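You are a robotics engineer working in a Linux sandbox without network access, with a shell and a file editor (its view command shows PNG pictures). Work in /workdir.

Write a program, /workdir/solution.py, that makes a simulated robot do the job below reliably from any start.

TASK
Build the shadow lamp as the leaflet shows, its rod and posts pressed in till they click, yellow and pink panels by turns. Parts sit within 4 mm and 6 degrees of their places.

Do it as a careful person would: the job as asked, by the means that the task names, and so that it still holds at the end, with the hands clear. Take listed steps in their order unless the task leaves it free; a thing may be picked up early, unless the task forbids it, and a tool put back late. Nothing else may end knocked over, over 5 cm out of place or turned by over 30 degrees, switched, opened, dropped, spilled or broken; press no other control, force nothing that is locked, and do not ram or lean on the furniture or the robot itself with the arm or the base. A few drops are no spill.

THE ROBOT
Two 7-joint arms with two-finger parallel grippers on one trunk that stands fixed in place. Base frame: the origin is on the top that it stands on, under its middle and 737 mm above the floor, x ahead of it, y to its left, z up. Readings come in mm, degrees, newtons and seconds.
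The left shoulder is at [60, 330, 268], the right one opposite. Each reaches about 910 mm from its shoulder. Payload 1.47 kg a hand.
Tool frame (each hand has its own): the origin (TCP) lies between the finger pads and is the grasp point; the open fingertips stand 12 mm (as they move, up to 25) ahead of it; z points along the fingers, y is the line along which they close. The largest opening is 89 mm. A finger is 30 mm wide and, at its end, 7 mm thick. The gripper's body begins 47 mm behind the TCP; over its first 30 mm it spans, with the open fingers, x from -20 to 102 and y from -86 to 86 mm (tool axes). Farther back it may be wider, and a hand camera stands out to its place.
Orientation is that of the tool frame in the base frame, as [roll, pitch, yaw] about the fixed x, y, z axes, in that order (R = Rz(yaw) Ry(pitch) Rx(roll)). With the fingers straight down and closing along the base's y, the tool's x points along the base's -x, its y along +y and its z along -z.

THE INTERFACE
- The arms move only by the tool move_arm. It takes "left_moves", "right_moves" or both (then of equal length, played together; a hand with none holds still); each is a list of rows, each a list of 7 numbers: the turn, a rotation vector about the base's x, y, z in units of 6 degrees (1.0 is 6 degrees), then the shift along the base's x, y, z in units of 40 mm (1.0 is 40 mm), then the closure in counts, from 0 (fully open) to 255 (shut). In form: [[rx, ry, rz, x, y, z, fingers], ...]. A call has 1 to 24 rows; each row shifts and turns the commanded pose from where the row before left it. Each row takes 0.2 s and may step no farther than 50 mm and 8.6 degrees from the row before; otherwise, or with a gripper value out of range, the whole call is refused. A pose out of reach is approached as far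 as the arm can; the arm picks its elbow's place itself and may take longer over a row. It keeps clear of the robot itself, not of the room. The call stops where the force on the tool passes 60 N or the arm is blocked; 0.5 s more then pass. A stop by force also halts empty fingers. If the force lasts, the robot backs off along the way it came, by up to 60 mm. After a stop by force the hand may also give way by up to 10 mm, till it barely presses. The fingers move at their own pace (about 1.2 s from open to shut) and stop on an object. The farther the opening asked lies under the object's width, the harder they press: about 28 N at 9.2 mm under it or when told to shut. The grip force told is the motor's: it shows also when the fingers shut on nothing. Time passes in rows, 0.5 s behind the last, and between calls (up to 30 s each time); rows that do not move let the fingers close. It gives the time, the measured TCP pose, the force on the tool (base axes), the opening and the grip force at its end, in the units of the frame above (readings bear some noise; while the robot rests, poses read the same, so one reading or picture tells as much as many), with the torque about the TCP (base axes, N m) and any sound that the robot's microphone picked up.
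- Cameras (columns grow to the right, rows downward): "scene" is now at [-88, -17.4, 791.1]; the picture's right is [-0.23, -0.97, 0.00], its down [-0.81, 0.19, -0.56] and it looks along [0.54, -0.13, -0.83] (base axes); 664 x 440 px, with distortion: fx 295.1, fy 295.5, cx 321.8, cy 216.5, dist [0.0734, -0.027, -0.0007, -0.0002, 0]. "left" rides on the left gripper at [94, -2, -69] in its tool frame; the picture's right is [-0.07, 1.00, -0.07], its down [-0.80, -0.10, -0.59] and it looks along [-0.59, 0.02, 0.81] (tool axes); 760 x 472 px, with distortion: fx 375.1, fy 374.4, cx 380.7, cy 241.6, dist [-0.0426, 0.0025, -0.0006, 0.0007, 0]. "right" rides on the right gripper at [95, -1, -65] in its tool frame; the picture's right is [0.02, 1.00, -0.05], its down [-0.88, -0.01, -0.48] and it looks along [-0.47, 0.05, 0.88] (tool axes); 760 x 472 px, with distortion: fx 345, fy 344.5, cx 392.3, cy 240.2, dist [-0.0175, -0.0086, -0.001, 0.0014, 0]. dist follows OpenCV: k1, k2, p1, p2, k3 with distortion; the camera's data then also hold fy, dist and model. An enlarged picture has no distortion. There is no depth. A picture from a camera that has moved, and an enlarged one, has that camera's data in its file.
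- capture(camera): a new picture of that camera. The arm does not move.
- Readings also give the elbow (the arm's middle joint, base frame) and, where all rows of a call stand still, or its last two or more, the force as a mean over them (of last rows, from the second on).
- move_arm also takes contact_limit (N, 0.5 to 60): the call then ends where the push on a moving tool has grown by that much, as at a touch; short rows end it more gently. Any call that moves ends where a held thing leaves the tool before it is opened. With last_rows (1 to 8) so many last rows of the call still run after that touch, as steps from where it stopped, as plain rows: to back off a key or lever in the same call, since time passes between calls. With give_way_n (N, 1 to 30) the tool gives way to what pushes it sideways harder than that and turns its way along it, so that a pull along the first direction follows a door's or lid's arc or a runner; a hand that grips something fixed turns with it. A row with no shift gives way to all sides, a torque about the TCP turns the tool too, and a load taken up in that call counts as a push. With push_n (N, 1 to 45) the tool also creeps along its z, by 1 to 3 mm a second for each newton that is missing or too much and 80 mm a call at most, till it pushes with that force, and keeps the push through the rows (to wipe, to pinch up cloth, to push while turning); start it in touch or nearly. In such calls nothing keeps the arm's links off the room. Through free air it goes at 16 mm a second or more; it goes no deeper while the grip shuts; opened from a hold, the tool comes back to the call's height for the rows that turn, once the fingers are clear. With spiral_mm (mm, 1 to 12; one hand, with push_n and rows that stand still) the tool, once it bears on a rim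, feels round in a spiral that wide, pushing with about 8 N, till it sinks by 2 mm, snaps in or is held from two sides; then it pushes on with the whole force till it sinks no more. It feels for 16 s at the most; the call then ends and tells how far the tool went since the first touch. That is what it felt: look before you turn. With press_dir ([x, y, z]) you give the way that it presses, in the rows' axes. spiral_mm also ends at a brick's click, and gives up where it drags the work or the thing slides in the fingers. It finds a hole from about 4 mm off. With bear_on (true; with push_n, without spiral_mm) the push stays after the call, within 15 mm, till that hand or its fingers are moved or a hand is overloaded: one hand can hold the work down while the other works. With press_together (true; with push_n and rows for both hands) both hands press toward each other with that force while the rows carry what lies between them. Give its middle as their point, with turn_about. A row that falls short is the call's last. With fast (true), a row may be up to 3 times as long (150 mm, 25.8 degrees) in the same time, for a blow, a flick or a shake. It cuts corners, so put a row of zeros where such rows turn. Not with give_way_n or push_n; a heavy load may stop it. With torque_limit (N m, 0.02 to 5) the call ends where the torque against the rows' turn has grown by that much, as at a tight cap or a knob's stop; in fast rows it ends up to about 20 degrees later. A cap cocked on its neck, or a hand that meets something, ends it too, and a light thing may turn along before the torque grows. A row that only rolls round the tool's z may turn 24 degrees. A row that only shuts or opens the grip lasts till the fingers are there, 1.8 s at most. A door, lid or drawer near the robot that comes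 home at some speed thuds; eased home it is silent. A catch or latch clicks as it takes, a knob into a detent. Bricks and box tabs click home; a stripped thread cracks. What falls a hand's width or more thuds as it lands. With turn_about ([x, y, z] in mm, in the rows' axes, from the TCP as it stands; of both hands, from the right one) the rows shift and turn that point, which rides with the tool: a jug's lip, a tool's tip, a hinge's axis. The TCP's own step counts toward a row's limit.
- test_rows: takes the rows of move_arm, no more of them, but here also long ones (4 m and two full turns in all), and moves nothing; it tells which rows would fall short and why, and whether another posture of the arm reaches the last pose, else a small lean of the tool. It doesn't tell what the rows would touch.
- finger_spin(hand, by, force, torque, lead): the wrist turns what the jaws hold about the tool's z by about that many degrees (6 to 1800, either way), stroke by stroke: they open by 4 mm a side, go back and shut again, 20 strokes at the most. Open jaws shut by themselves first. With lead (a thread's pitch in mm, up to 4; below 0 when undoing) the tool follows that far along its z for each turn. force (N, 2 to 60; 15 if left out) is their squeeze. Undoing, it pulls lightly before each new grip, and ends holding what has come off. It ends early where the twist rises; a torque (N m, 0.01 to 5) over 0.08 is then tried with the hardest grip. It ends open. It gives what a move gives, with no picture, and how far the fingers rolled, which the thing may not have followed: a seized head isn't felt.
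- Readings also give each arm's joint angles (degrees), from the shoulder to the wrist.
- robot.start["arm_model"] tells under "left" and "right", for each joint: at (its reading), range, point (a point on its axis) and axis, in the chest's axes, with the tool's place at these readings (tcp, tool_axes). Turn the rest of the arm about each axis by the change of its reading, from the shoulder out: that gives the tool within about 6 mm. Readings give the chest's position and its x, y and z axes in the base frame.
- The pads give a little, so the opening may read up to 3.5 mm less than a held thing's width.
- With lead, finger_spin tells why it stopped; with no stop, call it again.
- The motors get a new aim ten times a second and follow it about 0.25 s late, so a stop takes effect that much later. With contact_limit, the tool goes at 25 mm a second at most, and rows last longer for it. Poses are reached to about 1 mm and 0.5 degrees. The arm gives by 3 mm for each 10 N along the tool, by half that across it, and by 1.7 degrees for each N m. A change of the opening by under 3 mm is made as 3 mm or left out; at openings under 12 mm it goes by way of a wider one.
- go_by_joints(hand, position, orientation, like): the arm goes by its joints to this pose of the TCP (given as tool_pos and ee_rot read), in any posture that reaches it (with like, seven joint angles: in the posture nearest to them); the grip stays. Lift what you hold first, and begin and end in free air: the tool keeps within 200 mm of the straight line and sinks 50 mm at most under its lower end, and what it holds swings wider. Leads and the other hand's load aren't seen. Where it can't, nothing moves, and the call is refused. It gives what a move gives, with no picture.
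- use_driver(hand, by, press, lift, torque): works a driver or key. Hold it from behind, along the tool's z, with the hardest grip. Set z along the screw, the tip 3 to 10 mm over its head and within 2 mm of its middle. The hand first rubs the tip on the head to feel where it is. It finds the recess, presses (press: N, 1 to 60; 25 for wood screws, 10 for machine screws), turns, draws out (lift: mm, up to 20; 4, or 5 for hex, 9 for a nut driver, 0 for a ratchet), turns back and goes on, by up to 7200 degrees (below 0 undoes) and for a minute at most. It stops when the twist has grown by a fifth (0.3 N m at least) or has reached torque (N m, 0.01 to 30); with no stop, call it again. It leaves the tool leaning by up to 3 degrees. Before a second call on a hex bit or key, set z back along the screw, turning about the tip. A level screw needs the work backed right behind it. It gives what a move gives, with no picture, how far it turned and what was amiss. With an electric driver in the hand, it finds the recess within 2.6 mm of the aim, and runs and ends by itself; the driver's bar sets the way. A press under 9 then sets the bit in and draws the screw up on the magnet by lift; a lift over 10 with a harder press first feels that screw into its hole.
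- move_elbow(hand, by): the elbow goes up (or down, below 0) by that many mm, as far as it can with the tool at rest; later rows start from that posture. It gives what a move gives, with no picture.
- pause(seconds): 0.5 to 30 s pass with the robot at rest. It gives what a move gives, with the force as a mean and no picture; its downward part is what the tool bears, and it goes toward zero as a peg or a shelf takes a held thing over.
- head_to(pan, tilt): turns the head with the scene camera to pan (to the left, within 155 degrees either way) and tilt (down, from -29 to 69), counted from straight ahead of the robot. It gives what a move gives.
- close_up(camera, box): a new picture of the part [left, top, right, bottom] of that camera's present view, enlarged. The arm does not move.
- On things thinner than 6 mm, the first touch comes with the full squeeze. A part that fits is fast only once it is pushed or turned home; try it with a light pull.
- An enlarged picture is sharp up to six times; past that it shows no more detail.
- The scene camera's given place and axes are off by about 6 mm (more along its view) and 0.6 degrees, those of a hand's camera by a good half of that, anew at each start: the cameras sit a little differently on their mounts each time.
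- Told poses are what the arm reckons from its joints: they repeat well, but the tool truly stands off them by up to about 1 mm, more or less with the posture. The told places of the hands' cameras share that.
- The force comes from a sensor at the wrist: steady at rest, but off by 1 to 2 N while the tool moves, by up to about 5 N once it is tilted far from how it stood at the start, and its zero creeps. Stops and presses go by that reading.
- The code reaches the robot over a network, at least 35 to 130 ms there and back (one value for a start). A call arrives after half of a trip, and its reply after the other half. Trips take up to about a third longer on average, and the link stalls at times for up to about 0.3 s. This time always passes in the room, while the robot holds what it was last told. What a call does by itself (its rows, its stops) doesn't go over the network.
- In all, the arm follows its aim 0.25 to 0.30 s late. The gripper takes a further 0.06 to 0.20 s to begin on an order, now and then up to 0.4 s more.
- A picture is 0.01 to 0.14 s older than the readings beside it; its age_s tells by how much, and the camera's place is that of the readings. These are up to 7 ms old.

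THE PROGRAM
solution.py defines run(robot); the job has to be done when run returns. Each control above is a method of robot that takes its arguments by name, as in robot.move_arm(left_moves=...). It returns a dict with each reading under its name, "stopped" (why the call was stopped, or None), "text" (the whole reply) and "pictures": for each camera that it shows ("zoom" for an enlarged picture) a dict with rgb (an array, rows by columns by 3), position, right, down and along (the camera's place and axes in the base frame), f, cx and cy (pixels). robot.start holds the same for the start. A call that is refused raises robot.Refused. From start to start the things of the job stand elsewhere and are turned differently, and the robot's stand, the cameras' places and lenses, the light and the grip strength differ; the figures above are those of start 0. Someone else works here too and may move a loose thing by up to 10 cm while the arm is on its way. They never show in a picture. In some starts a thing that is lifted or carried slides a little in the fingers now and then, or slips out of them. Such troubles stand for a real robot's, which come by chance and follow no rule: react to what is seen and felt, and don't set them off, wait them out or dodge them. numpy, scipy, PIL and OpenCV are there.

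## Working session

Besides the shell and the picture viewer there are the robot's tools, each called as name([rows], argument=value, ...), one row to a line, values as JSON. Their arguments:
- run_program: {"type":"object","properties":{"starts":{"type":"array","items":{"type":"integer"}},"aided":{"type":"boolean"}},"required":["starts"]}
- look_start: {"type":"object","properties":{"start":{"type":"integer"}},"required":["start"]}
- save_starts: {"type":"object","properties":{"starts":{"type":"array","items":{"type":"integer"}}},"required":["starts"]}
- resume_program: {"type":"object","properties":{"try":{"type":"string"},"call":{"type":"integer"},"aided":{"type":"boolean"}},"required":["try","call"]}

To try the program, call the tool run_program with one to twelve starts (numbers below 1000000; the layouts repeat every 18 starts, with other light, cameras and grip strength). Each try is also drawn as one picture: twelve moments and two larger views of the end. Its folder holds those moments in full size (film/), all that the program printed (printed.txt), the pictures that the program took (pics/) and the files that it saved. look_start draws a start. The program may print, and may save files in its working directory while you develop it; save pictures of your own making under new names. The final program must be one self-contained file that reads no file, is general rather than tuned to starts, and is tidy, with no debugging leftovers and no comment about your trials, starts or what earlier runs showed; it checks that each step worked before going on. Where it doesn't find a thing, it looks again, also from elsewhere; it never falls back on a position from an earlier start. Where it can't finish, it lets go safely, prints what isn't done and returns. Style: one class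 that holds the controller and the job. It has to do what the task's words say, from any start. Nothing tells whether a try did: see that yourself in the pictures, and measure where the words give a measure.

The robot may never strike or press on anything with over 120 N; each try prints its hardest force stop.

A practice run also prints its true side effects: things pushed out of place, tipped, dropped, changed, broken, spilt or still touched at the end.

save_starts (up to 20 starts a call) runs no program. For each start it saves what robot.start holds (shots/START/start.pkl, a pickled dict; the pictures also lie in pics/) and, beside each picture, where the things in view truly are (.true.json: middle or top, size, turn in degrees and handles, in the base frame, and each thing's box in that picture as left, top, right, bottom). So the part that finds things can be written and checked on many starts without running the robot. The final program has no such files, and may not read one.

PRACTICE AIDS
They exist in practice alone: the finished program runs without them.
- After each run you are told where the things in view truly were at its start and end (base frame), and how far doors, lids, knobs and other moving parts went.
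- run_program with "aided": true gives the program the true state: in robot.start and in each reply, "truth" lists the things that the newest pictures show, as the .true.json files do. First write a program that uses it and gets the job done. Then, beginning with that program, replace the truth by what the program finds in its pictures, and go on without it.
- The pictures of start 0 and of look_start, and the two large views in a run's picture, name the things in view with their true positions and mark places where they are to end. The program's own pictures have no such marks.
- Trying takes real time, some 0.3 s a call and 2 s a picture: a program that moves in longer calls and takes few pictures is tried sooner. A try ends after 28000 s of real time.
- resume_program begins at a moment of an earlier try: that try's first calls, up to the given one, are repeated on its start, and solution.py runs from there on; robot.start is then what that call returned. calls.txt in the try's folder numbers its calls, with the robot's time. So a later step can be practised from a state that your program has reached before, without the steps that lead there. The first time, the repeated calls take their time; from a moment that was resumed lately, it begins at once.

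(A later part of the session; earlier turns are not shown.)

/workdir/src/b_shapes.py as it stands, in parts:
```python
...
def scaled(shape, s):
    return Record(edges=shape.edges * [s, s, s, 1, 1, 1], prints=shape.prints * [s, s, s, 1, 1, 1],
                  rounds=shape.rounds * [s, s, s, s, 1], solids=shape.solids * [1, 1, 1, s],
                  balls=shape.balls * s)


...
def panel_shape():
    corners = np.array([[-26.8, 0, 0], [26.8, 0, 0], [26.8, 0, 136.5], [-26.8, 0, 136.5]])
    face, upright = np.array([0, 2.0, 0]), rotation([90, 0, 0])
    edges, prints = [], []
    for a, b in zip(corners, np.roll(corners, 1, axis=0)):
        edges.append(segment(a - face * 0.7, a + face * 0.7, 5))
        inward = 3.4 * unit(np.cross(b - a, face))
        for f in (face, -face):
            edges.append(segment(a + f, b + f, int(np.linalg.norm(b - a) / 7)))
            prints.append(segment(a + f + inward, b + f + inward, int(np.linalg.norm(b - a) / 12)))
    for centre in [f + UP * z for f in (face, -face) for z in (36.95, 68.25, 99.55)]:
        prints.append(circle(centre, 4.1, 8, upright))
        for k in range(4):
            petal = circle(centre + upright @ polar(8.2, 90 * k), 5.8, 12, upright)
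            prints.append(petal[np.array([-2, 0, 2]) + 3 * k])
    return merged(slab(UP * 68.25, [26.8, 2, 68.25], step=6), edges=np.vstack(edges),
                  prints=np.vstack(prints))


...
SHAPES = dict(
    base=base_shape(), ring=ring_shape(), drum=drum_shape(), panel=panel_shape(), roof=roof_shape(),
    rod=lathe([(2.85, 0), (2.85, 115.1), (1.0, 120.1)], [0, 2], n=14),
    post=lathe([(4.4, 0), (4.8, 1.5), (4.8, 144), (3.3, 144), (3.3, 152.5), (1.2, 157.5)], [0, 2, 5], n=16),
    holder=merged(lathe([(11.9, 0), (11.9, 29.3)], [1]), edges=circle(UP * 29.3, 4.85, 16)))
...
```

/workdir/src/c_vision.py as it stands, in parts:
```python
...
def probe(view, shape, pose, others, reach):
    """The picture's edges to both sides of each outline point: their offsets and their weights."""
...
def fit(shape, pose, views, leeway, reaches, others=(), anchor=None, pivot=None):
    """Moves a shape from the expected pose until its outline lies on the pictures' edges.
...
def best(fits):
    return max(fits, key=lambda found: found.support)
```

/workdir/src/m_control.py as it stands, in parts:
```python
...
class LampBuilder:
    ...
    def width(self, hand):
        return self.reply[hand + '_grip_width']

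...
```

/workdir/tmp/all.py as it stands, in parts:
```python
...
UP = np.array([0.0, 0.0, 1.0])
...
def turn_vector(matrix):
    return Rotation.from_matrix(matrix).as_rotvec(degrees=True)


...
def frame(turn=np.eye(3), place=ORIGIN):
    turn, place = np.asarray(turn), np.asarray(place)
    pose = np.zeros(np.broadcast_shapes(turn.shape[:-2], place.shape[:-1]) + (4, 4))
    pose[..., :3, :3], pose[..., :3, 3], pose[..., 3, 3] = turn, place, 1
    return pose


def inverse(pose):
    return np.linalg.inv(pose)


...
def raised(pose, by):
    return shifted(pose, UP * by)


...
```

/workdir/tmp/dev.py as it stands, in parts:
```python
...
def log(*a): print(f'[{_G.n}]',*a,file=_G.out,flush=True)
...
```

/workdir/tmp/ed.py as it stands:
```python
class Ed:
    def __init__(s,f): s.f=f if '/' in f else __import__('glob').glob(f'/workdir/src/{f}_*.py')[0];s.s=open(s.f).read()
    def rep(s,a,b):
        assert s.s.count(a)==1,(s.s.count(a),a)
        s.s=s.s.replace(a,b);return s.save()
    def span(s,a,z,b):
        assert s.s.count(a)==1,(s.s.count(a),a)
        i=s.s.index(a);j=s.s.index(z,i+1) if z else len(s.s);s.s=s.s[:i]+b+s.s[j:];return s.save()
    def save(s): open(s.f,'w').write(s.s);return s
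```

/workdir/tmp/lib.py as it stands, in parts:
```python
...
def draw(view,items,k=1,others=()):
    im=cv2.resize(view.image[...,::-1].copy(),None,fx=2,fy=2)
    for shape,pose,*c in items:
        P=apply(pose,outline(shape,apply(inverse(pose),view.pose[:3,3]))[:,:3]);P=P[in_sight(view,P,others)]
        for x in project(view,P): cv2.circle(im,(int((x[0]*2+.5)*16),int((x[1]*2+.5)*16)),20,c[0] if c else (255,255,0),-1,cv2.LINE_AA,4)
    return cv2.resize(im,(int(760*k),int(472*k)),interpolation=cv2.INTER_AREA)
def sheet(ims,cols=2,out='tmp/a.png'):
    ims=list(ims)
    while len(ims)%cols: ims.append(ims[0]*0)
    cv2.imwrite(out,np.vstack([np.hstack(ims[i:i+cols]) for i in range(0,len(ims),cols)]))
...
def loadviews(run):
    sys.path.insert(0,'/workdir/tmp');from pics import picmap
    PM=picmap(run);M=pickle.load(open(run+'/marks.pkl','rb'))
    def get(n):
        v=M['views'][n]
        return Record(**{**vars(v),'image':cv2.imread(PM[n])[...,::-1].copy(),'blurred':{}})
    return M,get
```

run_program(starts=[5,7,8,12,16,17], aided=true)

```text
start 5: the program ran to its end; ended at 819 s after 690 calls; force stops 0; side effects: none; picture: runs/019_start5/film.png
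truly, at the start (base frame, mm): white light ring middle [568.0, 3.0, 18.0], turned 18.0 degrees; shadow drum middle [601.0, 228.0, 50.0], turned 81.0 degrees; yellow lamp panel middle [428.0, 350.0, 76.0], turned -95.0 degrees; pink lamp panel middle [583.0, 331.0, 76.0], turned 74.0 degrees; yellow lamp panel middle [514.0, 338.0, 76.0], turned 73.0 degrees; pink lamp panel middle [496.0, 450.0, 76.0], turned 81.0 degrees; yellow lamp panel middle [410.0, 477.0, 76.0], turned 67.0 degrees; pink lamp panel middle [635.0, 432.0, 76.0], turned -88.0 degrees; lamp roof middle [411.0, -144.0, 36.0], turned 51.0 degrees; brass pivot rod middle [509.0, 43.0, 68.0], turned 20.0 degrees; bamboo post middle [599.0, -144.0, 86.0], turned -26.0 degrees; bamboo post middle [603.0, -79.0, 86.0], turned -94.0 degrees; bamboo post middle [597.0, -58.0, 86.0], turned -135.0 degrees; bamboo post middle [519.0, -132.0, 86.0], turned 114.0 degrees; bamboo post middle [540.0, -105.0, 86.0], turned 108.0 degrees; bamboo post middle [542.0, -30.0, 86.0], turned 92.0 degrees
truly, at the end (base frame, mm): white light ring middle [473.0, 161.0, 41.0], turned 82.0 degrees; shadow drum middle [473.0, 161.0, 111.0], turned 83.0 degrees; yellow lamp panel middle [408.0, 169.0, 87.0], turned -96.0 degrees; pink lamp panel middle [435.0, 111.0, 87.0], turned -36.0 degrees; yellow lamp panel middle [511.0, 214.0, 87.0], turned -36.0 degrees; pink lamp panel middle [447.0, 221.0, 87.0], turned 24.0 degrees; yellow lamp panel middle [499.0, 103.0, 87.0], turned 24.0 degrees; pink lamp panel middle [537.0, 155.0, 87.0], turned -96.0 degrees; lamp roof middle [473.0, 162.0, 191.0], turned 84.0 degrees; brass pivot rod middle [473.0, 162.0, 79.0], turned 8.0 degrees; bamboo post middle [465.0, 87.0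, 98.0], turned -10.0 degrees; bamboo post middle [481.0, 236.0, 98.0], turned -63.0 degrees; bamboo post middle [541.0, 192.0, 98.0], turned 152.0 degrees; bamboo post middle [412.0, 206.0, 98.0], turned 147.0 degrees; bamboo post middle [404.0, 132.0, 98.0], turned 156.0 degrees; bamboo post middle [533.0, 118.0, 98.0], turned 108.0 degrees
built 16 fails 0 real 1040

start 7: the program ran to its end; ended at 830 s after 667 calls; force stops 0; side effects: none; picture: runs/019_start7/film.png
truly, at the start (base frame, mm): white light ring middle [465.0, -112.0, 22.0], turned -106.0 degrees; shadow drum middle [552.0, -13.0, 55.0], turned -123.0 degrees; yellow lamp panel middle [474.0, 275.0, 81.0], turned -147.0 degrees; pink lamp panel middle [574.0, 185.0, 81.0], turned -144.0 degrees; yellow lamp panel middle [628.0, 150.0, 81.0], turned -134.0 degrees; pink lamp panel middle [557.0, 337.0, 81.0], turned -142.0 degrees; yellow lamp panel middle [695.0, 205.0, 81.0], turned -139.0 degrees; pink lamp panel middle [651.0, 250.0, 81.0], turned -130.0 degrees; lamp roof middle [158.0, -110.0, 39.0], turned 96.0 degrees; brass pivot rod middle [349.0, -61.0, 72.0], turned -42.0 degrees; bamboo post middle [253.0, -261.0, 92.0], turned 135.0 degrees; bamboo post middle [326.0, -184.0, 92.0], turned 52.0 degrees; bamboo post middle [371.0, -167.0, 92.0], turned -172.0 degrees; bamboo post middle [225.0, -231.0, 92.0], turned 80.0 degrees; bamboo post middle [292.0, -151.0, 92.0], turned -114.0 degrees; bamboo post middle [352.0, -109.0, 92.0], turned -38.0 degrees
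truly, at the end (base frame, mm): white light ring middle [408.0, 72.0, 45.0], turned -153.0 degrees; shadow drum middle [408.0, 72.0, 117.0], turned -106.0 degrees; yellow lamp panel middle [429.0, 135.0, 93.0], turned 163.0 degrees; pink lamp panel middle [574.0, 185.0, 81.0], turned -144.0 degrees; yellow lamp panel middle [454.0, 23.0, 93.0], turned -137.0 degrees; pink lamp panel middle [557.0, 337.0, 81.0], turned -142.0 degrees; yellow lamp panel middle [733.0, 165.0, 25.0], turned -138.0 degrees; pink lamp panel middle [651.0, 250.0, 81.0], turned -130.0 degrees; lamp roof middle [158.0, -110.0, 39.0], turned 96.0 degrees; bamboo post middle [352.0, 20.0, 104.0], turned 149.0 degrees; bamboo post middle [425.0, -3.0, 104.0], turned 67.0 degrees; bamboo post middle [465.0, 124.0, 104.0], turned -157.0 degrees; bamboo post middle [392.0, 147.0, 104.0], turned 140.0 degrees; bamboo post middle [482.0, 49.0, 104.0], turned -98.0 degrees; bamboo post middle [335.0, 95.0, 104.0], turned -20.0 degrees; shadow lamp base middle [409.0, 72.0, 24.0], turned 43.0 degrees
(mishaps < 3, f'{name}: {trouble}')
    ~~~~~~~~~~~~^^^^^^^^^^^^^^^^^^^^^^^^^^^^^^^^^^^
  File "solution.py", line 1526, in require
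    super().require(c,t,*a)
    ~~~~~~~~~~~~~~~^^^^^^^^
  File "solution.py", line 898, in require
    raise kind(trouble)
RuntimeError: yellow panel: it was not found

built 11 fails 4 real 1051

start 8: the program ran to its end; ended at 841 s after 651 calls; force stops 0; side effects: none; picture: runs/019_start8/film.png
truly, at the start (base frame, mm): white light ring middle [510.0, -91.0, 23.0], turned 103.0 degrees; shadow drum middle [576.0, 54.0, 56.0], turned 99.0 degrees; yellow lamp panel middle [461.0, 295.0, 82.0], turned -145.0 degrees; pink lamp panel middle [555.0, 211.0, 82.0], turned -132.0 degrees; yellow lamp panel middle [545.0, 326.0, 82.0], turned 50.0 degrees; pink lamp panel middle [643.0, 133.0, 82.0], turned 33.0 degrees; yellow lamp panel middle [671.0, 218.0, 82.0], turned -144.0 degrees; pink lamp panel middle [644.0, 265.0, 82.0], turned -131.0 degrees; lamp roof middle [237.0, -117.0, 41.0], turned -18.0 degrees; brass pivot rod middle [342.0, -75.0, 74.0], turned -19.0 degrees; bamboo post middle [334.0, -267.0, 93.0], turned -69.0 degrees; bamboo post middle [335.0, -207.0, 93.0], turned -27.0 degrees; bamboo post middle [397.0, -143.0, 93.0], turned 143.0 degrees; bamboo post middle [277.0, -211.0, 93.0], turned 82.0 degrees; bamboo post middle [299.0, -187.0, 93.0], turned -1.0 degrees; bamboo post middle [343.0, -115.0, 93.0], turned -19.0 degrees
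truly, at the end (base frame, mm): white light ring middle [416.0, 71.0, 47.0], turned 104.0 degrees; shadow drum middle [416.0, 71.0, 119.0], turned 69.0 degrees; yellow lamp panel middle [430.0, 136.0, 94.0], turned 168.0 degrees; pink lamp panel middle [480.0, 91.0, 94.0], turned 108.0 degrees; yellow lamp panel middle [465.0, 26.0, 94.0], turned 48.0 degrees; pink lamp panel middle [402.0, 5.0, 94.0], turned -12.0 degrees; yellow lamp panel middle [351.0, 50.0, 94.0], turned 108.0 degrees; pink lamp panel middle [366.0, 116.0, 94.0], turned -132.0 degrees; lamp roof middle [416.0, 70.0, 201.0], turned 48.0 degrees; bamboo post middle [340.0, 87.0, 105.0], turned -24.0 degrees; bamboo post middle [363.0, 13.0, 105.0], turned -28.0 degrees; bamboo post middle [467.0, 128.0, 105.0], turned 173.0 degrees; bamboo post middle [392.0, 144.0, 105.0], turned 98.0 degrees; bamboo post middle [439.0, -3.0, 105.0], turned -16.0 degrees; bamboo post middle [491.0, 54.0, 105.0], turned 12.0 degrees; leaflet middle [201.0, 222.0, 132.0], turned 49.0 degrees
built 16 fails 0 real 1083

start 12: the program ran to its end; ended at 783 s after 651 calls; force stops 0; side effects: none; picture: runs/019_start12/film.png
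truly, at the start (base frame, mm): white light ring middle [531.0, -63.0, 9.0], turned 5.0 degrees; shadow drum middle [558.0, 56.0, 45.0], turned 163.0 degrees; yellow lamp panel middle [656.0, 271.0, 70.0], turned -122.0 degrees; pink lamp panel middle [531.0, 234.0, 70.0], turned -129.0 degrees; yellow lamp panel middle [603.0, 176.0, 70.0], turned -129.0 degrees; pink lamp panel middle [600.0, 303.0, 70.0], turned -130.0 degrees; yellow lamp panel middle [537.0, 357.0, 70.0], turned -139.0 degrees; pink lamp panel middle [459.0, 293.0, 70.0], turned -129.0 degrees; lamp roof middle [221.0, -69.0, 31.0], turned -62.0 degrees; brass pivot rod middle [372.0, -50.0, 62.0], turned 105.0 degrees; bamboo post middle [338.0, -238.0, 80.0], turned -29.0 degrees; bamboo post middle [365.0, -156.0, 80.0], turned 114.0 degrees; bamboo post middle [407.0, -130.0, 80.0], turned 77.0 degrees; bamboo post middle [299.0, -199.0, 80.0], turned 108.0 degrees; bamboo post middle [338.0, -124.0, 80.0], turned -33.0 degrees; bamboo post middle [364.0, -95.0, 80.0], turned 107.0 degrees
truly, at the end (base frame, mm): white light ring middle [407.0, 95.0, 37.0], turned 28.0 degrees; shadow drum middle [407.0, 95.0, 104.0], turned 150.0 degrees; yellow lamp panel middle [347.0, 71.0, 81.0], turned 112.0 degrees; pink lamp panel middle [356.0, 135.0, 81.0], turned -128.0 degrees; yellow lamp panel middle [456.0, 57.0, 81.0], turned -128.0 degrees; pink lamp panel middle [399.0, 34.0, 81.0], turned 172.0 degrees; yellow lamp panel middle [416.0, 158.0, 81.0], turned 172.0 degrees; pink lamp panel middle [467.0, 120.0, 81.0], turned 112.0 degrees; lamp roof middle [407.0, 96.0, 181.0], turned -8.0 degrees; brass pivot rod middle [407.0, 96.0, 73.0], turned 140.0 degrees; bamboo post middle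 [363.0, 39.0, 91.0], turned -15.0 degrees; bamboo post middle [451.0, 153.0, 91.0], turned 144.0 degrees; bamboo post middle [380.0, 162.0, 91.0], turned 108.0 degrees; bamboo post middle [478.0, 86.0, 91.0], turned 157.0 degrees; bamboo post middle [434.0, 29.0, 91.0], turned 3.0 degrees; bamboo post middle [335.0, 105.0, 91.0], turned 95.0 degrees
built 16 fails 0 real 977

start 16: the program ran to its end; ended at 802 s after 680 calls; force stops 0; side effects: none; picture: runs/019_start16/film.png
truly, at the start (base frame, mm): white light ring middle [655.0, 60.0, 18.0], turned 6.0 degrees; shadow drum middle [553.0, 1.0, 50.0], turned -2.0 degrees; yellow lamp panel middle [611.0, 143.0, 76.0], turned -133.0 degrees; pink lamp panel middle [506.0, 242.0, 76.0], turned -135.0 degrees; yellow lamp panel middle [570.0, 165.0, 76.0], turned -129.0 degrees; pink lamp panel middle [608.0, 260.0, 76.0], turned 46.0 degrees; yellow lamp panel middle [568.0, 310.0, 76.0], turned 47.0 degrees; pink lamp panel middle [699.0, 213.0, 76.0], turned -147.0 degrees; lamp roof middle [201.0, -66.0, 35.0], turned -17.0 degrees; brass pivot rod middle [374.0, -96.0, 67.0], turned -128.0 degrees; bamboo post middle [290.0, -267.0, 86.0], turned 116.0 degrees; bamboo post middle [371.0, -210.0, 86.0], turned -28.0 degrees; bamboo post middle [398.0, -177.0, 86.0], turned 14.0 degrees; bamboo post middle [252.0, -250.0, 86.0], turned 151.0 degrees; bamboo post middle [306.0, -162.0, 86.0], turned 133.0 degrees; bamboo post middle [363.0, -118.0, 86.0], turned -161.0 degrees
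truly, at the end (base frame, mm): white light ring middle [418.0, 58.0, 41.0], turned 12.0 degrees; shadow drum middle [418.0, 57.0, 111.0], turned 13.0 degrees; yellow lamp panel middle [357.0, 37.0, 87.0], turned 108.0 degrees; pink lamp panel middle [370.0, 101.0, 87.0], turned -132.0 degrees; yellow lamp panel middle [466.0, 14.0, 87.0], turned -132.0 degrees; pink lamp panel middle [405.0, -6.0, 87.0], turned -12.0 degrees; yellow lamp panel middle [432.0, 120.0, 87.0], turned -12.0 degrees; pink lamp panel middle [480.0, 77.0, 87.0], turned 108.0 degrees; lamp roof middle [419.0, 57.0, 191.0], turned 48.0 degrees; bamboo post middle [395.0, 128.0, 98.0], turned 179.0 degrees; bamboo post middle [491.0, 41.0, 98.0], turned 8.0 degrees; bamboo post middle [345.0, 73.0, 98.0], turned 46.0 degrees; bamboo post middle [368.0, 2.0, 98.0], turned 169.0 degrees; bamboo post middle [441.0, -14.0, 98.0], turned 136.0 degrees; bamboo post middle [468.0, 112.0, 98.0], turned -145.0 degrees; leaflet middle [212.0, 231.0, 129.0], turned 45.0 degrees
built 16 fails 0 real 1050

start 17: the program ran to its end; ended at 828 s after 696 calls; force stops 0; side effects: none; picture: runs/019_start17/film.png
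truly, at the start (base frame, mm): white light ring middle [684.0, -316.0, 14.0], turned -64.0 degrees; shadow drum middle [619.0, -262.0, 47.0], turned -154.0 degrees; yellow lamp panel middle [834.0, -240.0, 73.0], turned -2.0 degrees; pink lamp panel middle [729.0, -121.0, 73.0], turned 173.0 degrees; yellow lamp panel middle [837.0, -57.0, 73.0], turned -176.0 degrees; pink lamp panel middle [823.0, -155.0, 73.0], turned 167.0 degrees; yellow lamp panel middle [736.0, -237.0, 73.0], turned 178.0 degrees; pink lamp panel middle [755.0, -27.0, 73.0], turned 4.0 degrees; lamp roof middle [280.0, -65.0, 32.0], turned 57.0 degrees; brass pivot rod middle [397.0, -183.0, 65.0], turned 60.0 degrees; bamboo post middle [242.0, -276.0, 84.0], turned -83.0 degrees; bamboo post middle [272.0, -259.0, 84.0], turned -85.0 degrees; bamboo post middle [330.0, -273.0, 84.0], turned 57.0 degrees; bamboo post middle [226.0, -208.0, 84.0], turned -136.0 degrees; bamboo post middle [290.0, -210.0, 84.0], turned 124.0 degrees; bamboo post middle [372.0, -208.0, 84.0], turned -137.0 degrees
truly, at the end (base frame, mm): white light ring middle [543.0, -124.0, 38.0], turned -51.0 degrees; shadow drum middle [543.0, -124.0, 109.0], turned -125.0 degrees; yellow lamp panel middle [599.0, -158.0, 85.0], turned 58.0 degrees; pink lamp panel middle [541.0, -190.0, 85.0], turned 178.0 degrees; yellow lamp panel middle [485.0, -155.0, 85.0], turned 119.0 degrees; pink lamp panel middle [603.0, -91.0, 85.0], turned 118.0 degrees; yellow lamp panel middle [545.0, -57.0, 85.0], turned 178.0 degrees; pink lamp panel middle [487.0, -89.0, 85.0], turned 58.0 degrees; lamp roof middle [544.0, -123.0, 191.0], turned 58.0 degrees; brass pivot rod middle [543.0, -123.0, 77.0], turned 45.0 degrees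; bamboo post middle [583.0, -58.0, 96.0], turned -39.0 degrees; bamboo post middle [503.0, -189.0, 96.0], turned -98.0 degrees; bamboo post middle [506.0, -56.0, 96.0], turned 73.0 degrees; bamboo post middle [466.0, -121.0, 96.0], turned -120.0 degrees; bamboo post middle [579.0, -191.0, 96.0], turned 109.0 degrees; bamboo post middle [619.0, -126.0, 96.0], turned -137.0 degrees
built 16 fails 0 real 1045
```

```bash
cd /workdir && cp -r src bak/src_019; grep -m1 -B5 FAIL runs/019_start7/log.txt | cut -c1-160; cat > tmp/stat.py <<'E'
import sys,re,glob,numpy as np,collections
np.set_printoptions(suppress=True,precision=2,linewidth=200)
D=collections.defaultdict(list);X=[]
for f in sorted(glob.glob(f'runs/{sys.argv[1]}_start*/log.txt')):
    cur='';hands=0;retr=[]
    for l in open(f):
        if 'PLAN' in l: cur=re.search('(rod|ring|drum|post|panel|roof)',l)[1];hands=0
        m=re.search(r'fit (\w+) (\w* ?)sup (\S+) n (\d+) strain (\S+) d \[(.*?)\]( est-true \[(.*?)\])?',l)
        if m:
            e=np.array(m[8].split(),float) if m[8] else np.zeros(3);d=np.array(m[6].split(),float)
            D[m[1],cur].append([float(m[3]),int(m[4]),np.linalg.norm(d[3:]),np.abs(e).max()])
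            if np.abs(e).max()>2.6: X.append(f[9:-8]+l.rstrip()[:150])
            if m[1]=='hand':
                hands+=1
                if hands>1: retr.append(l.split()[0]+cur)
    print(f[9:-8],'retries',*retr,'| slid',open(f).read().count('SLID'),'drops',open(f).read().count('left the tool'))
if len(sys.argv)>2:
  for k,v in sorted(D.items()): v=np.array(v);print(*k,len(v),'sup',v[:,0].min(),np.median(v[:,0]).round(2),'n',v[:,1].min(),'d',v[:,2].max().round(1),'e',v[:,3].max())
print(*X,sep='\n')
E
python tmp/stat.py 019 1; grep -h "cal scene" runs/019*/log.txt
```

```text
[514]   at [663.1 105.4 201. ] err [-0.  -0.   0.1  0.3  0.4  0.4] J [  23   34   -2   74   -4   69 -110] w 14.9
[515]   fit sight_part panel sup 0.63 n 198 strain 1.5 d [-0.1  0.1 -0.3 -0.9  1.   0.1] est-true [ 0.9  1.1 -1. ] tilt 0.1/0
[526]   seat spin -31 gap 5.5 reach 115
[527]   ev stopped in row 4 (left hand): the held thing left the tool; the commanded pose is now the measured one | None
[527]     travel [-33.2 297.7 127.7] F [0.2 0.4 0.2] w 0.0 STOP
[527] FAIL the arm was stopped on its way
start12 retries | slid 0 drops 0
start16 retries | slid 0 drops 0
start17 retries | slid 0 drops 0
start5 retries | slid 0 drops 0
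start7 retries | slid 0 drops 2
start8 retries | slid 0 drops 0
hand drum 6 sup 0.68 0.7 n 399.0 d 0.9 e 3.8
hand panel 32 sup 0.63 0.7 n 205.0 d 7.4 e 8.1
hand post 36 sup 0.61 0.68 n 187.0 d 1.3 e 2.3
hand ring 6 sup 0.64 0.79 n 171.0 d 1.0 e 1.1
hand rod 6 sup 0.65 0.68 n 148.0 d 1.1 e 1.5
hand roof 5 sup 0.65 0.67 n 790.0 d 2.5 e 0.9
sight_built drum 12 sup 0.78 0.8 n 336.0 d 12.1 e 4.0
sight_built panel 64 sup 0.39 0.68 n 62.0 d 10.4 e 16.5
sight_built post 72 sup 0.58 0.73 n 112.0 d 8.9 e 10.9
sight_built ring 12 sup 0.81 0.83 n 147.0 d 9.1 e 1.4
sight_built rod 12 sup 0.59 0.68 n 95.0 d 3.1 e 11.6
sight_built roof 10 sup 0.63 0.66 n 717.0 d 9.9 e 1.2
sight_part drum 6 sup 0.8 0.82 n 169.0 d 2.5 e 3.5
sight_part panel 34 sup 0.58 0.64 n 172.0 d 2.1 e 2.0
sight_part post 36 sup 0.67 0.74 n 78.0 d 2.1 e 1.5
sight_part ring 6 sup 0.83 0.84 n 83.0 d 2.4 e 1.0
sight_part rod 6 sup 0.67 0.76 n 69.0 d 2.1 e 1.6
sight_part roof 5 sup 0.66 0.7 n 388.0 d 1.5 e 1.3
sight_seat drum 6 sup 0.7 0.72 n 898.0 d 0.9 e 0.0
sight_seat panel 32 sup 0.6 0.69 n 472.0 d 1.4 e 0.0
sight_seat post 36 sup 0.64 0.7 n 578.0 d 1.4 e 0.0
sight_seat ring 6 sup 0.7 0.74 n 801.0 d 1.4 e 0.0
sight_seat rod 6 sup 0.63 0.7 n 791.0 d 1.2 e 0.0
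sight_seat roof 5 sup 0.53 0.62 n 526.0 d 0.9 e 0.0
views_from_head drum 12 sup 0.73 0.76 n 473.0 d 1.8 e 0.0
views_from_head panel 64 sup 0.62 0.7 n 426.0 d 2.1 e 0.0
views_from_head post 72 sup 0.67 0.74 n 431.0 d 2.1 e 0.0
views_from_head ring 12 sup 0.73 0.76 n 621.0 d 1.6 e 0.0
views_from_head rod 12 sup 0.74 0.76 n 657.0 d 1.9 e 0.0
views_from_head roof 10 sup 0.64 0.68 n 485.0 d 1.6 e 0.0
start12[101]   fit sight_built rod sup 0.67 n 101 strain 1.1 d [-0.  -0.   0.   0.2  0.1 -2.1] est-true [-0.7 -0.1  6.2] tilt 0.1/0
start12[141]   fit sight_part drum sup 0.83 n 171 strain 3.2 d [-0.1 -0.2 -0.  -1.1  0.4 -1.3] est-true [-1.5  0.1 -3.2] tilt 0.1/0
start12[153]   fit hand drum sup 0.70 n 399 strain 2.2 d [ 0.2  0.1  0.  -0.5  0.2  0.4] est-true [-1.2  0.9 -3.3] tilt 0.3/0
start12[166]   fit sight_built drum sup 0.80 n 336 strain 2.0 d [-0.  -0.  -0.   0.8 -0.3 -2.1] est-true [-1.   0.7 -3.9] tilt 0.1/0
start12[166]   fit sight_built drum sup 0.80 n 336 strain 6.3 d [ -0.   -0.   -0.    0.8  -0.3 -12.1] est-true [-1.   0.7 -3.8] tilt 0.1/0
start12[246]   fit sight_built post sup 0.64 n 154 strain 0.8 d [ 0.   0.1  0.  -0.1 -0.2 -1.4] est-true [ 0.2 -0.5  6.8] tilt 0.1/0
start12[287]   fit sight_built post sup 0.62 n 178 strain 2.2 d [ 0.6 -1.1  0.   0.1 -0.1 -4.1] est-true [-1.7 -0.2  4.3] tilt 1.3/0
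start12[330]   fit sight_built post sup 0.63 n 150 strain 2.6 d [-0.1 -0.3 -0.  -0.8 -0.  -4.2] est-true [-1.1  0.8  4.3] tilt 0.4/0
start12[525]   fit sight_built panel sup 0.43 n 238 strain 3.9 d [ 0.4  0.2 -2.9  0.6 -1.  -2.1] est-true [1.6 0.1 6.9] tilt 0.4/2
start12[587]   fit sight_built panel sup 0.46 n 184 strain 3.2 d [-2.5  2.5  0.7  1.1 -0.6  0.3] est-true [5.  1.  9.2] tilt 3.5/2
start12[614]   fit sight_built panel sup 0.58 n 144 strain 4.3 d [ 0.1 -0.   0.8 -1.8 -0.8  3.5] est-true [-4.8 -1.3  2.5] tilt 0.1/2
start12[614]   fit sight_built panel sup 0.57 n 146 strain 2.2 d [-0.2 -0.9 -0.4 -0.  -0.3 -4. ] est-true [-4.1 -0.4  5.1] tilt 1.0/2
start16[108]   fit sight_built rod sup 0.63 n 99 strain 1.7 d [-0.1 -0.1 -0.  -0.3  0.2 -3.1] est-true [-0.1 -0.3  5. ] tilt 0.2/0
start16[156]   fit sight_part drum sup 0.82 n 170 strain 4.0 d [ 0.1 -0.2 -0.  -1.8  0.2 -1.7] est-true [-0.7 -0.3 -3.4] tilt 0.3/0
start16[171]   fit hand drum sup 0.68 n 399 strain 2.3 d [ 0.   0.  -0.  -0.7  0.1  0.1] est-true [-1.1 -0.8 -3.8] tilt 0.3/0
start16[181]   fit sight_built drum sup 0.78 n 340 strain 1.4 d [ 0.2 -0.   0.   0.   0.5 -2.1] est-true [-0.8 -0.  -4. ] tilt 0.3/0
start16[181]   fit sight_built drum sup 0.78 n 339 strain 6.1 d [  0.2  -0.    0.    0.    0.5 -12. ] est-true [-0.8 -0.  -4. ] tilt 0.3/0
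start16[315]   fit sight_built post sup 0.62 n 172 strain 1.2 d [-0.   0.1  0.  -0.5 -0.2  1.3] est-true [-0.5 -0.6  8.8] tilt 0.0/0
start16[650]   fit sight_built panel sup 0.53 n 141 strain 4.5 d [ 0.  -1.1  2.7 -1.  -0.4 -5.5] est-true [-2.  -0.9  4.4] tilt 1.2/0
start17[110]   fit sight_built rod sup 0.64 n 101 strain 0.6 d [ 0.1  0.1  0.   0.2 -0.1 -1.1] est-true [-0.5  0.   8.1] tilt 0.1/0
start17[151]   fit sight_part drum sup 0.80 n 169 strain 4.7 d [-0.1 -0.2  0.  -0.7  0.4 -1.9] est-true [-1.   0.  -3.3] tilt 0.3/0
start17[167]   fit hand drum sup 0.70 n 440 strain 1.5 d [-0.4  0.1  0.   0.1 -0.1  0.2] est-true [-0.9  0.1 -3. ] tilt 0.7/1
start17[176]   fit sight_built drum sup 0.80 n 348 strain 1.1 d [ 0.1  0.1  0.   0.3 -0.  -1.8] est-true [-0.3 -0.1 -3.2] tilt 0.1/0
start17[176]   fit sight_built drum sup 0.80 n 348 strain 5.9 d [  0.1   0.1   0.    0.3  -0.  -11.8] est-true [-0.3 -0.1 -3.1] tilt 0.1/0
start17[315]   fit sight_built post sup 0.62 n 163 strain 2.5 d [-0.3  0.9 -0.  -0.  -0.1 -4.9] est-true [1.2 0.4 3.4] tilt 0.8/0
start17[519]   fit sight_built panel sup 0.65 n 93 strain 0.9 d [ 0.1  1.1 -0.4  0.1  0.1  1.1] est-true [ 0.5 -0.3 10.3] tilt 1.0/0
start17[547]   fit sight_built panel sup 0.46 n 197 strain 1.7 d [-0.6 -0.7 -0.8  0.4  0.5 -1.2] est-true [ 0.4 -0.   8.3] tilt 1.0/1
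start17[565]   fit hand panel sup 0.63 n 296 strain 5.6 d [ 0.2 -0.3  0.2 -4.1 -0.8  6.1] est-true [ 0.7  0.3 -8.1] tilt 0.3/1
start17[575]   fit sight_built panel sup 0.57 n 247 strain 0.6 d [-0.1 -0.1  0.1 -0.1  0.2 -0.7] est-true [-0.7  0.1  8.5] tilt 0.2/0
start17[608]   fit sight_built panel sup 0.63 n 82 strain 2.4 d [-0.3  0.6 -0.8 -0.3 -0.8 -2.7] est-true [ 0.1 -0.2  6.6] tilt 0.6/0
start17[668]   fit sight_built panel sup 0.56 n 207 strain 3.4 d [-1.8 -1.3  1.8 -0.3 -0.8 -3.9] est-true [-4.   0.7  5.3] tilt 2.3/2
start5[104]   fit sight_built rod sup 0.70 n 102 strain 1.1 d [ 0.2 -0.3 -0.   0.1  0.1 -2. ] est-true [-0.8 -0.9  6.9] tilt 0.3/0
start5[151]   fit sight_part drum sup 0.83 n 170 strain 3.1 d [-0.  -0.1 -0.  -1.6 -0.6 -1.4] est-true [-0.9 -0.2 -3.1] tilt 0.1/0
start5[164]   fit hand drum sup 0.69 n 405 strain 2.7 d [ 0.2 -0.   0.  -0.8  0.3  0. ] est-true [-1.6  0.  -3.5] tilt 0.2/0
start5[177]   fit sight_built drum sup 0.79 n 340 strain 1.1 d [-0.  -0.2  0.   0.1  0.1 -2. ] est-true [-0.7  0.  -3.5] tilt 0.1/0
start5[177]   fit sight_built drum sup 0.79 n 340 strain 6.0 d [ -0.   -0.2   0.    0.1   0.1 -12. ] est-true [-0.7  0.  -3.5] tilt 0.1/0
start5[256]   fit sight_built post sup 0.66 n 172 strain 2.5 d [ 0.1 -1.1 -0.  -0.1 -0.4 -4.7] est-true [-2.5 -0.2  3.8] tilt 1.1/0
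start5[352]   fit sight_built post sup 0.67 n 169 strain 2.9 d [ 0.2 -0.3 -0.   0.2 -0.4 -5.4] est-true [-0.5 -0.8  3.5] tilt 0.3/0
start5[409]   fit sight_built post sup 0.68 n 121 strain 1.9 d [ 1.  -3.  -0.  -0.2 -0.5  0.4] est-true [-4.2 -2.3  8.2] tilt 3.1/0
start5[454]   fit sight_built post sup 0.61 n 167 strain 2.5 d [ 0.  -0.7 -0.  -0.7 -0.6 -3.5] est-true [-1.5 -0.2  4.6] tilt 0.6/0
start5[499]   fit sight_built panel sup 0.53 n 172 strain 1.4 d [0.  0.3 0.8 0.  0.4 1.4] est-true [-1.3  0.9 11. ] tilt 0.4/2
start5[593]   fit sight_built panel sup 0.65 n 74 strain 2.2 d [-0.3  1.1 -0.5 -0.5  0.6  2.7] est-true [-0.   0.2 12.4] tilt 1.2/0
start5[626]   fit sight_built panel sup 0.70 n 203 strain 5.3 d [-1.1  0.5  0.3 -1.9 -1.2 -5.5] est-true [-2.5 -1.9  4.6] tilt 1.2/2
start5[658]   fit sight_built panel sup 0.54 n 164 strain 3.7 d [ 0.5 -1.4  1.  -1.3  0.1 -4.9] est-true [-3.1 -0.9  4.6] tilt 1.4/0
start7[104]   fit sight_built rod sup 0.63 n 115 strain 0.5 d [ 0.1 -0.   0.  -0.1 -0.1  0.7] est-true [0.9 0.1 8.1] tilt 0.3/0
start7[151]   fit sight_part drum sup 0.82 n 171 strain 3.4 d [-0.  -0.3  0.  -1.5  0.6 -0.9] est-true [ 0.2  0.1 -3.5] tilt 0.3/0
start7[176]   fit sight_built drum sup 0.80 n 340 strain 2.0 d [ 0.2 -0.1  0.  -0.7 -0.4 -2. ] est-true [-0.1 -0.  -3.1] tilt 0.4/0
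start7[176]   fit sight_built drum sup 0.80 n 340 strain 6.2 d [  0.2  -0.1   0.   -0.7  -0.4 -11.9] est-true [-0.1 -0.  -3. ] tilt 0.4/0
start7[208]   fit sight_built post sup 0.59 n 152 strain 2.3 d [ 0.4 -0.5  0.  -0.3 -0.4 -4. ] est-true [-0.8 -0.2  4.5] tilt 0.8/0
start7[412]   fit sight_built post sup 0.61 n 154 strain 1.2 d [ 0.1  0.   0.  -0.1  0.5 -1.3] est-true [0.4 0.8 6.4] tilt 0.2/0
start7[607]   fit sight_built panel sup 0.68 n 208 strain 5.7 d [ 0.1 -0.8  0.3 -1.9  1.3 -6.4] est-true [-2.1  1.6  3.1] tilt 1.0/0
start8[103]   fit sight_built rod sup 0.59 n 99 strain 1.1 d [ 0.   0.1 -0.   0.2 -0.   1.9] est-true [-0.5  0.6 11.6] tilt 0.0/0
start8[135]   fit sight_part drum sup 0.83 n 169 strain 4.0 d [-0.1 -0.3  0.  -1.5  0.3 -1.3] est-true [-0.3 -0.4 -2.9] tilt 0.2/0
start8[147]   fit hand drum sup 0.71 n 411 strain 3.1 d [ 0.   0.1  0.  -0.5  0.2 -0.7] est-true [-0.9  0.6 -2.8] tilt 0.4/0
start8[160]   fit sight_built drum sup 0.82 n 338 strain 1.3 d [-0.2  0.  -0.  -0.1  0.4 -1.9] est-true [-0.7  0.  -3.2] tilt 0.3/0
start8[160]   fit sight_built drum sup 0.82 n 338 strain 6.0 d [ -0.2   0.   -0.   -0.    0.4 -11.9] est-true [-0.7  0.  -3.2] tilt 0.3/0
start8[239]   fit sight_built post sup 0.62 n 149 strain 2.6 d [ 0.  -0.2  0.  -0.1 -0.  -5.2] est-true [-0.5 -0.2  4. ] tilt 0.3/0
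start8[285]   fit sight_built post sup 0.61 n 152 strain 1.9 d [ 0.1  0.2  0.   0.3 -0.6 -2.5] est-true [ 1.5 -0.8  6.5] tilt 0.1/0
start8[335]   fit sight_built post sup 0.65 n 170 strain 1.8 d [ 0.1 -0.1  0.   0.6  0.5  1.8] est-true [ 0.7 -0.2 10.9] tilt 0.2/0
start8[384]   fit sight_built post sup 0.58 n 173 strain 2.2 d [ 0.2 -0.6  0.  -0.4 -0.9 -2.2] est-true [-1.  -2.1  7.1] tilt 0.8/0
start8[476]   fit sight_built panel sup 0.62 n 196 strain 5.4 d [-0.5  1.   1.2 -1.3 -2.2  2.7] est-true [-2.2 -2.4  2.9] tilt 1.0/1
start8[476]   fit sight_built panel sup 0.62 n 202 strain 4.8 d [-0.6 -1.1  3.7 -0.6 -0.9 -3.9] est-true [-3.9 -1.   6.2] tilt 1.3/1
start8[505]   fit sight_built panel sup 0.65 n 190 strain 5.3 d [ 0.3 -0.4 -0.8 -1.8  1.2 -6. ] est-true [-3.   0.2  4.4] tilt 0.6/0
start8[562]   fit sight_built panel sup 0.65 n 79 strain 3.5 d [ 0.1  0.1  1.1  0.   0.2 -6.5] est-true [-0.6 -0.3  3.7] tilt 0.1/0
start8[621]   fit sight_built panel sup 0.39 n 143 strain 3.7 d [ 2.6 -0.4  1.2 -0.  -0.7  6. ] est-true [ 0.8 -2.7 16.5] tilt 2.6/2
[42] cal scene [-0.2 -0.4 -0.4  0.   1.4 -4.5]
[44] cal scene [ 0.   0.3  0.3  0.9 -1.6 10.7]
[46] cal scene [ -0.5  -0.3   0.1  -1.3   0.9 -15.1]
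[46] cal scene [-0.8  0.2 -0.7 -5.1 -1.2 -4.5]
[44] cal scene [ 0.2  0.1  0.1 -1.9  0.6 -5.7]
[42] cal scene [-0.2  0.4  0.3  4.6 -3.5 -0.9]
```

```bash
cd /workdir && sed -i "s/if np.abs(e).max()>2.6:/if np.abs(e).max()>2.8 and cur!='drum' and m[1]!='sight_built':/" tmp/stat.py && python tmp/sheet.py 19_17 3 560 562-565 574 575
```

```text
6
```

View /workdir/tmp/a.png

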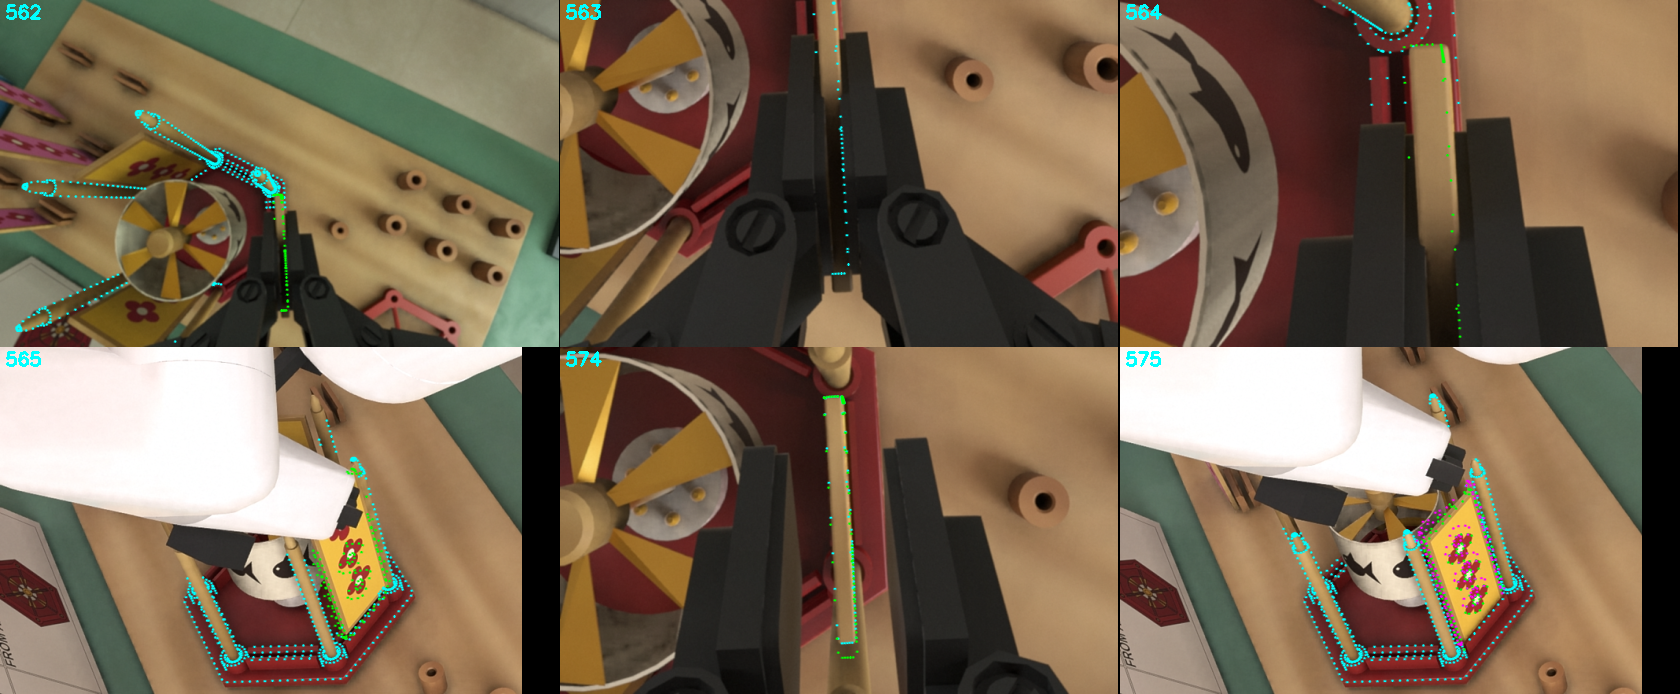

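```bash
cd /workdir && cat > tmp/t15.py <<'E'
exec(open('/workdir/tmp/lib.py').read())
def cases(runs,kinds=('panel',)):
  for run in runs:
    M,get=loadviews(run);F=M['fits']
    for i,f in enumerate(F):
        if f['who']=='hand' and f['kind'][0] in kinds:
            V=[get(n) for n in f['views']];S={k:scaled(s,f['size']) for k,s in SHAPES.items()}
            if len(V)==4: V[3].pose=F[i-1]['pose']@inverse(F[i-1]['out'])@V[3].pose
            yield run,f,V,S[f['kind'][0]],[Record(kind=k,shape=S[k],pose=p) for k,p in f['others']]
if __name__=='__main__':
  for run,f,V,sh,O in cases(['runs/019_start17']):
    tool=V[0].tool
    R=[fit(sh, raised(f['pose'], -slide), V, [0.3, 0.7, 0.05, 0.3, 0.4, 0.6 if slide else 0.3],[1.4, 1, 0.7, 0.5, 0.3, 0.2], O, anchor=tool @ frame(place=UP * 12)) for slide in range(0,14,2)]
    print(f['n'],[(round(float(r.support),2),round(float((r.pose-f['pose'])[2,3]),1)) for r in R])
    if f['n']==565:
        ims=[draw(v,[(sh,r.pose)],1,O) for r in (R[0],best(R)) for v in V[2:]];sheet([cv2.resize(i[:,200:700],None,fx=.9,fy=.9) for i in ims],4)
E
python tmp/t15.py
```

```text
506 [(0.71, 0.3), (0.7, 0.1), (0.69, -0.3), (0.63, -5.9), (0.63, -8.0), (0.63, -10.0), (0.63, -11.5)]
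537 [(0.68, 0.0), (0.69, -0.2), (0.69, -0.4), (0.57, -5.2), (0.56, -6.6), (0.56, -7.8), (0.54, -11.5)]
565 [(0.6, -0.6), (0.61, -1.1), (0.62, -1.6), (0.63, -5.4), (0.63, -7.3), (0.5, -10.4), (0.44, -12.7)]
595 [(0.68, 0.4), (0.68, 0.1), (0.67, -0.3), (0.64, -5.5), (0.62, -7.9), (0.63, -9.6), (0.63, -12.0)]
627 [(0.66, -0.3), (0.66, -0.5), (0.66, -0.8), (0.64, -3.6), (0.52, -6.9), (0.52, -8.0), (0.51, -9.4)]
658 [(0.69, -0.1), (0.69, -0.3), (0.69, -0.6), (0.55, -6.1), (0.55, -7.2), (0.56, -9.1), (0.56, -10.5)]
```

```bash
cd /workdir && cat > tmp/t16.py <<'E'
__name__='x';exec(open('/workdir/tmp/t15.py').read())
ims=[]
for run,f,V,sh,O in cases(['runs/019_start17']):
    if f['n']==565:
        tool=V[0].tool
        for s in (0,4):
            r=fit(sh, raised(f['pose'], -s), V, [0.3, 0.7, 0.05, 0.3, 0.4, 0.6 if s else 0.3],[1.4, 1, 0.7, 0.5, 0.3, 0.2], O, anchor=tool @ frame(place=UP * 12))
            ims.append(draw(V[3],[(sh,r.pose)],2,O)[340:840,850:1170])
        r=fit(sh,f['pose'],V[3:],[.3,1,.3,1,.3,1],[2,1.4,1,.7,.5],O,anchor=tool);ims.append(draw(V[3],[(sh,r.pose)],2,O)[340:840,850:1170]);print(r.support,(inverse(f['pose'])@r.pose)[:3,3],turn_vector((inverse(f['pose'])@r.pose)[:3,:3]))
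M,get=loadviews('runs/019_start17')
for f in M['fits']:
    if f['who']=='sight_part' and 545<f['n']<565: ims.append(cv2.resize(draw(get(f['views'][0]),[(sh,f['out'])],2)[:,200:1140],(500,500)))
cv2.imwrite('tmp/a.png',np.hstack(ims))
E
python tmp/t16.py
```

```text
0.7159187915180837 [ 1.08 -0.31 -0.64] [-0.14 -0.55  0.11]
```

View /workdir/tmp/a.png

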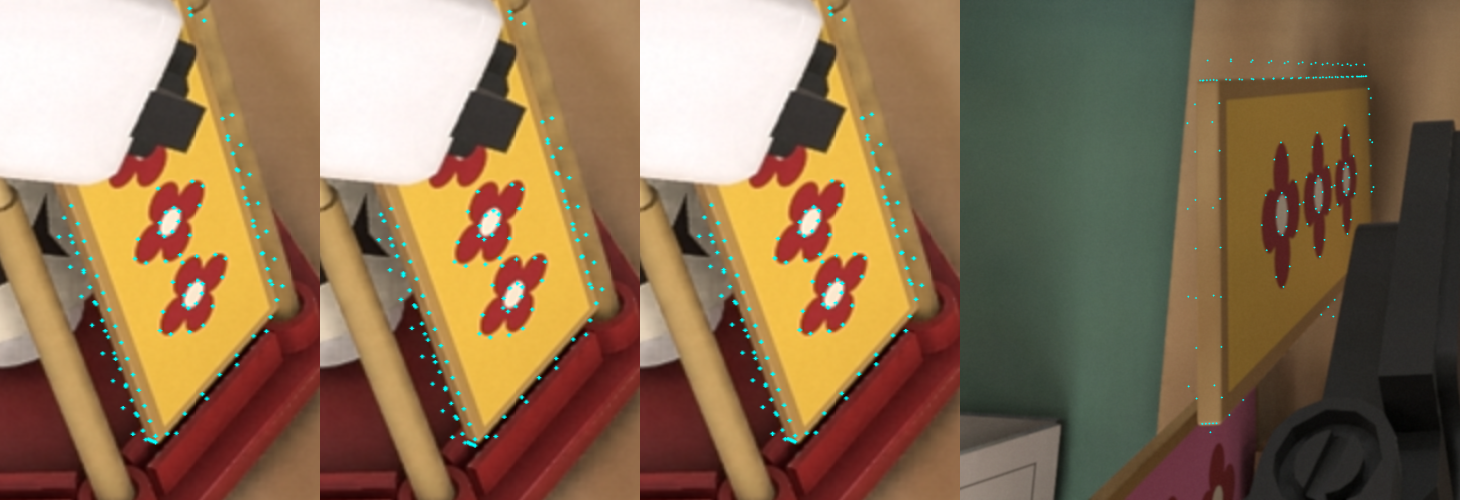

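```bash
cd /workdir && python - <<'E'
exec(open('tmp/ed.py').read())
Ed('b').rep("np.cross(b - a, face)","np.cross(b - a, -face)") if 0 else None
E
grep -n "inward\|corners = \|face, upright" src/b_shapes.py; python3 -c "
import numpy as np;print(np.cross([1,0,0],[0,2,0]))"; grep -n "np.roll" src/b_shapes.py
```

```text
84:    corners = np.array([[-26.8, 0, 0], [26.8, 0, 0], [26.8, 0, 136.5], [-26.8, 0, 136.5]])
85:    face, upright = np.array([0, 2.0, 0]), rotation([90, 0, 0])
89:        inward = 3.4 * unit(np.cross(b - a, face))
92:            prints.append(segment(a + f + inward, b + f + inward, int(np.linalg.norm(b - a) / 12)))
[0 0 2]
87:    for a, b in zip(corners, np.roll(corners, 1, axis=0)):
```

```bash
cd /workdir && python - <<'E'
exec(open('tmp/ed.py').read())
Ed('b').rep("np.cross(b - a, face)","np.cross(face, b - a)")
E
cat > tmp/t16.py <<'E'
__name__='x';exec(open('/workdir/tmp/t15.py').read())
def scores(sh,pose,V,O):
    T=[(p.weights*np.exp(-.5*(p.offsets/p.width[:,None])**2)).sum(1) for v in V for p in [probe(v,sh,pose,O,0.3 if v.slack<.1 else .6)] if p];T=np.concatenate(T)
    return [np.mean(T/(T+k))*(1+k) for k in (.12,.5,5)]
A=[]
for run,f,V,sh,O in cases(sorted(glob.glob('runs/019_start*'))):
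    tool=V[0].tool
    R=[fit(sh, raised(f['pose'], -slide), V, [0.3, 0.7, 0.05, 0.3, 0.4, 0.6 if slide else 0.3],[1.4, 1, 0.7, 0.5, 0.3, 0.2], O, anchor=tool @ frame(place=UP * 12)) for slide in range(0,16,2)]
    S=np.array([[r.support]+scores(sh,r.pose,V,O) for r in R]);ok=np.array([abs((r.pose-f['pose'])[2,3])<1.7 for r in R])
    A.append(S[ok].max(0)-S[~ok].max(0))
A=np.array(A);print(np.sort(A,0)[:5].T,A.mean(0),A.std(0))
E
python tmp/t16.py
```

```text
[[0.03 0.03 0.03 0.03 0.03]
 [0.06 0.06 0.07 0.08 0.1 ]
 [0.05 0.06 0.07 0.08 0.09]
 [0.05 0.05 0.07 0.07 0.08]] [0.09 0.18 0.19 0.18] [0.06 0.07 0.07 0.07]
```

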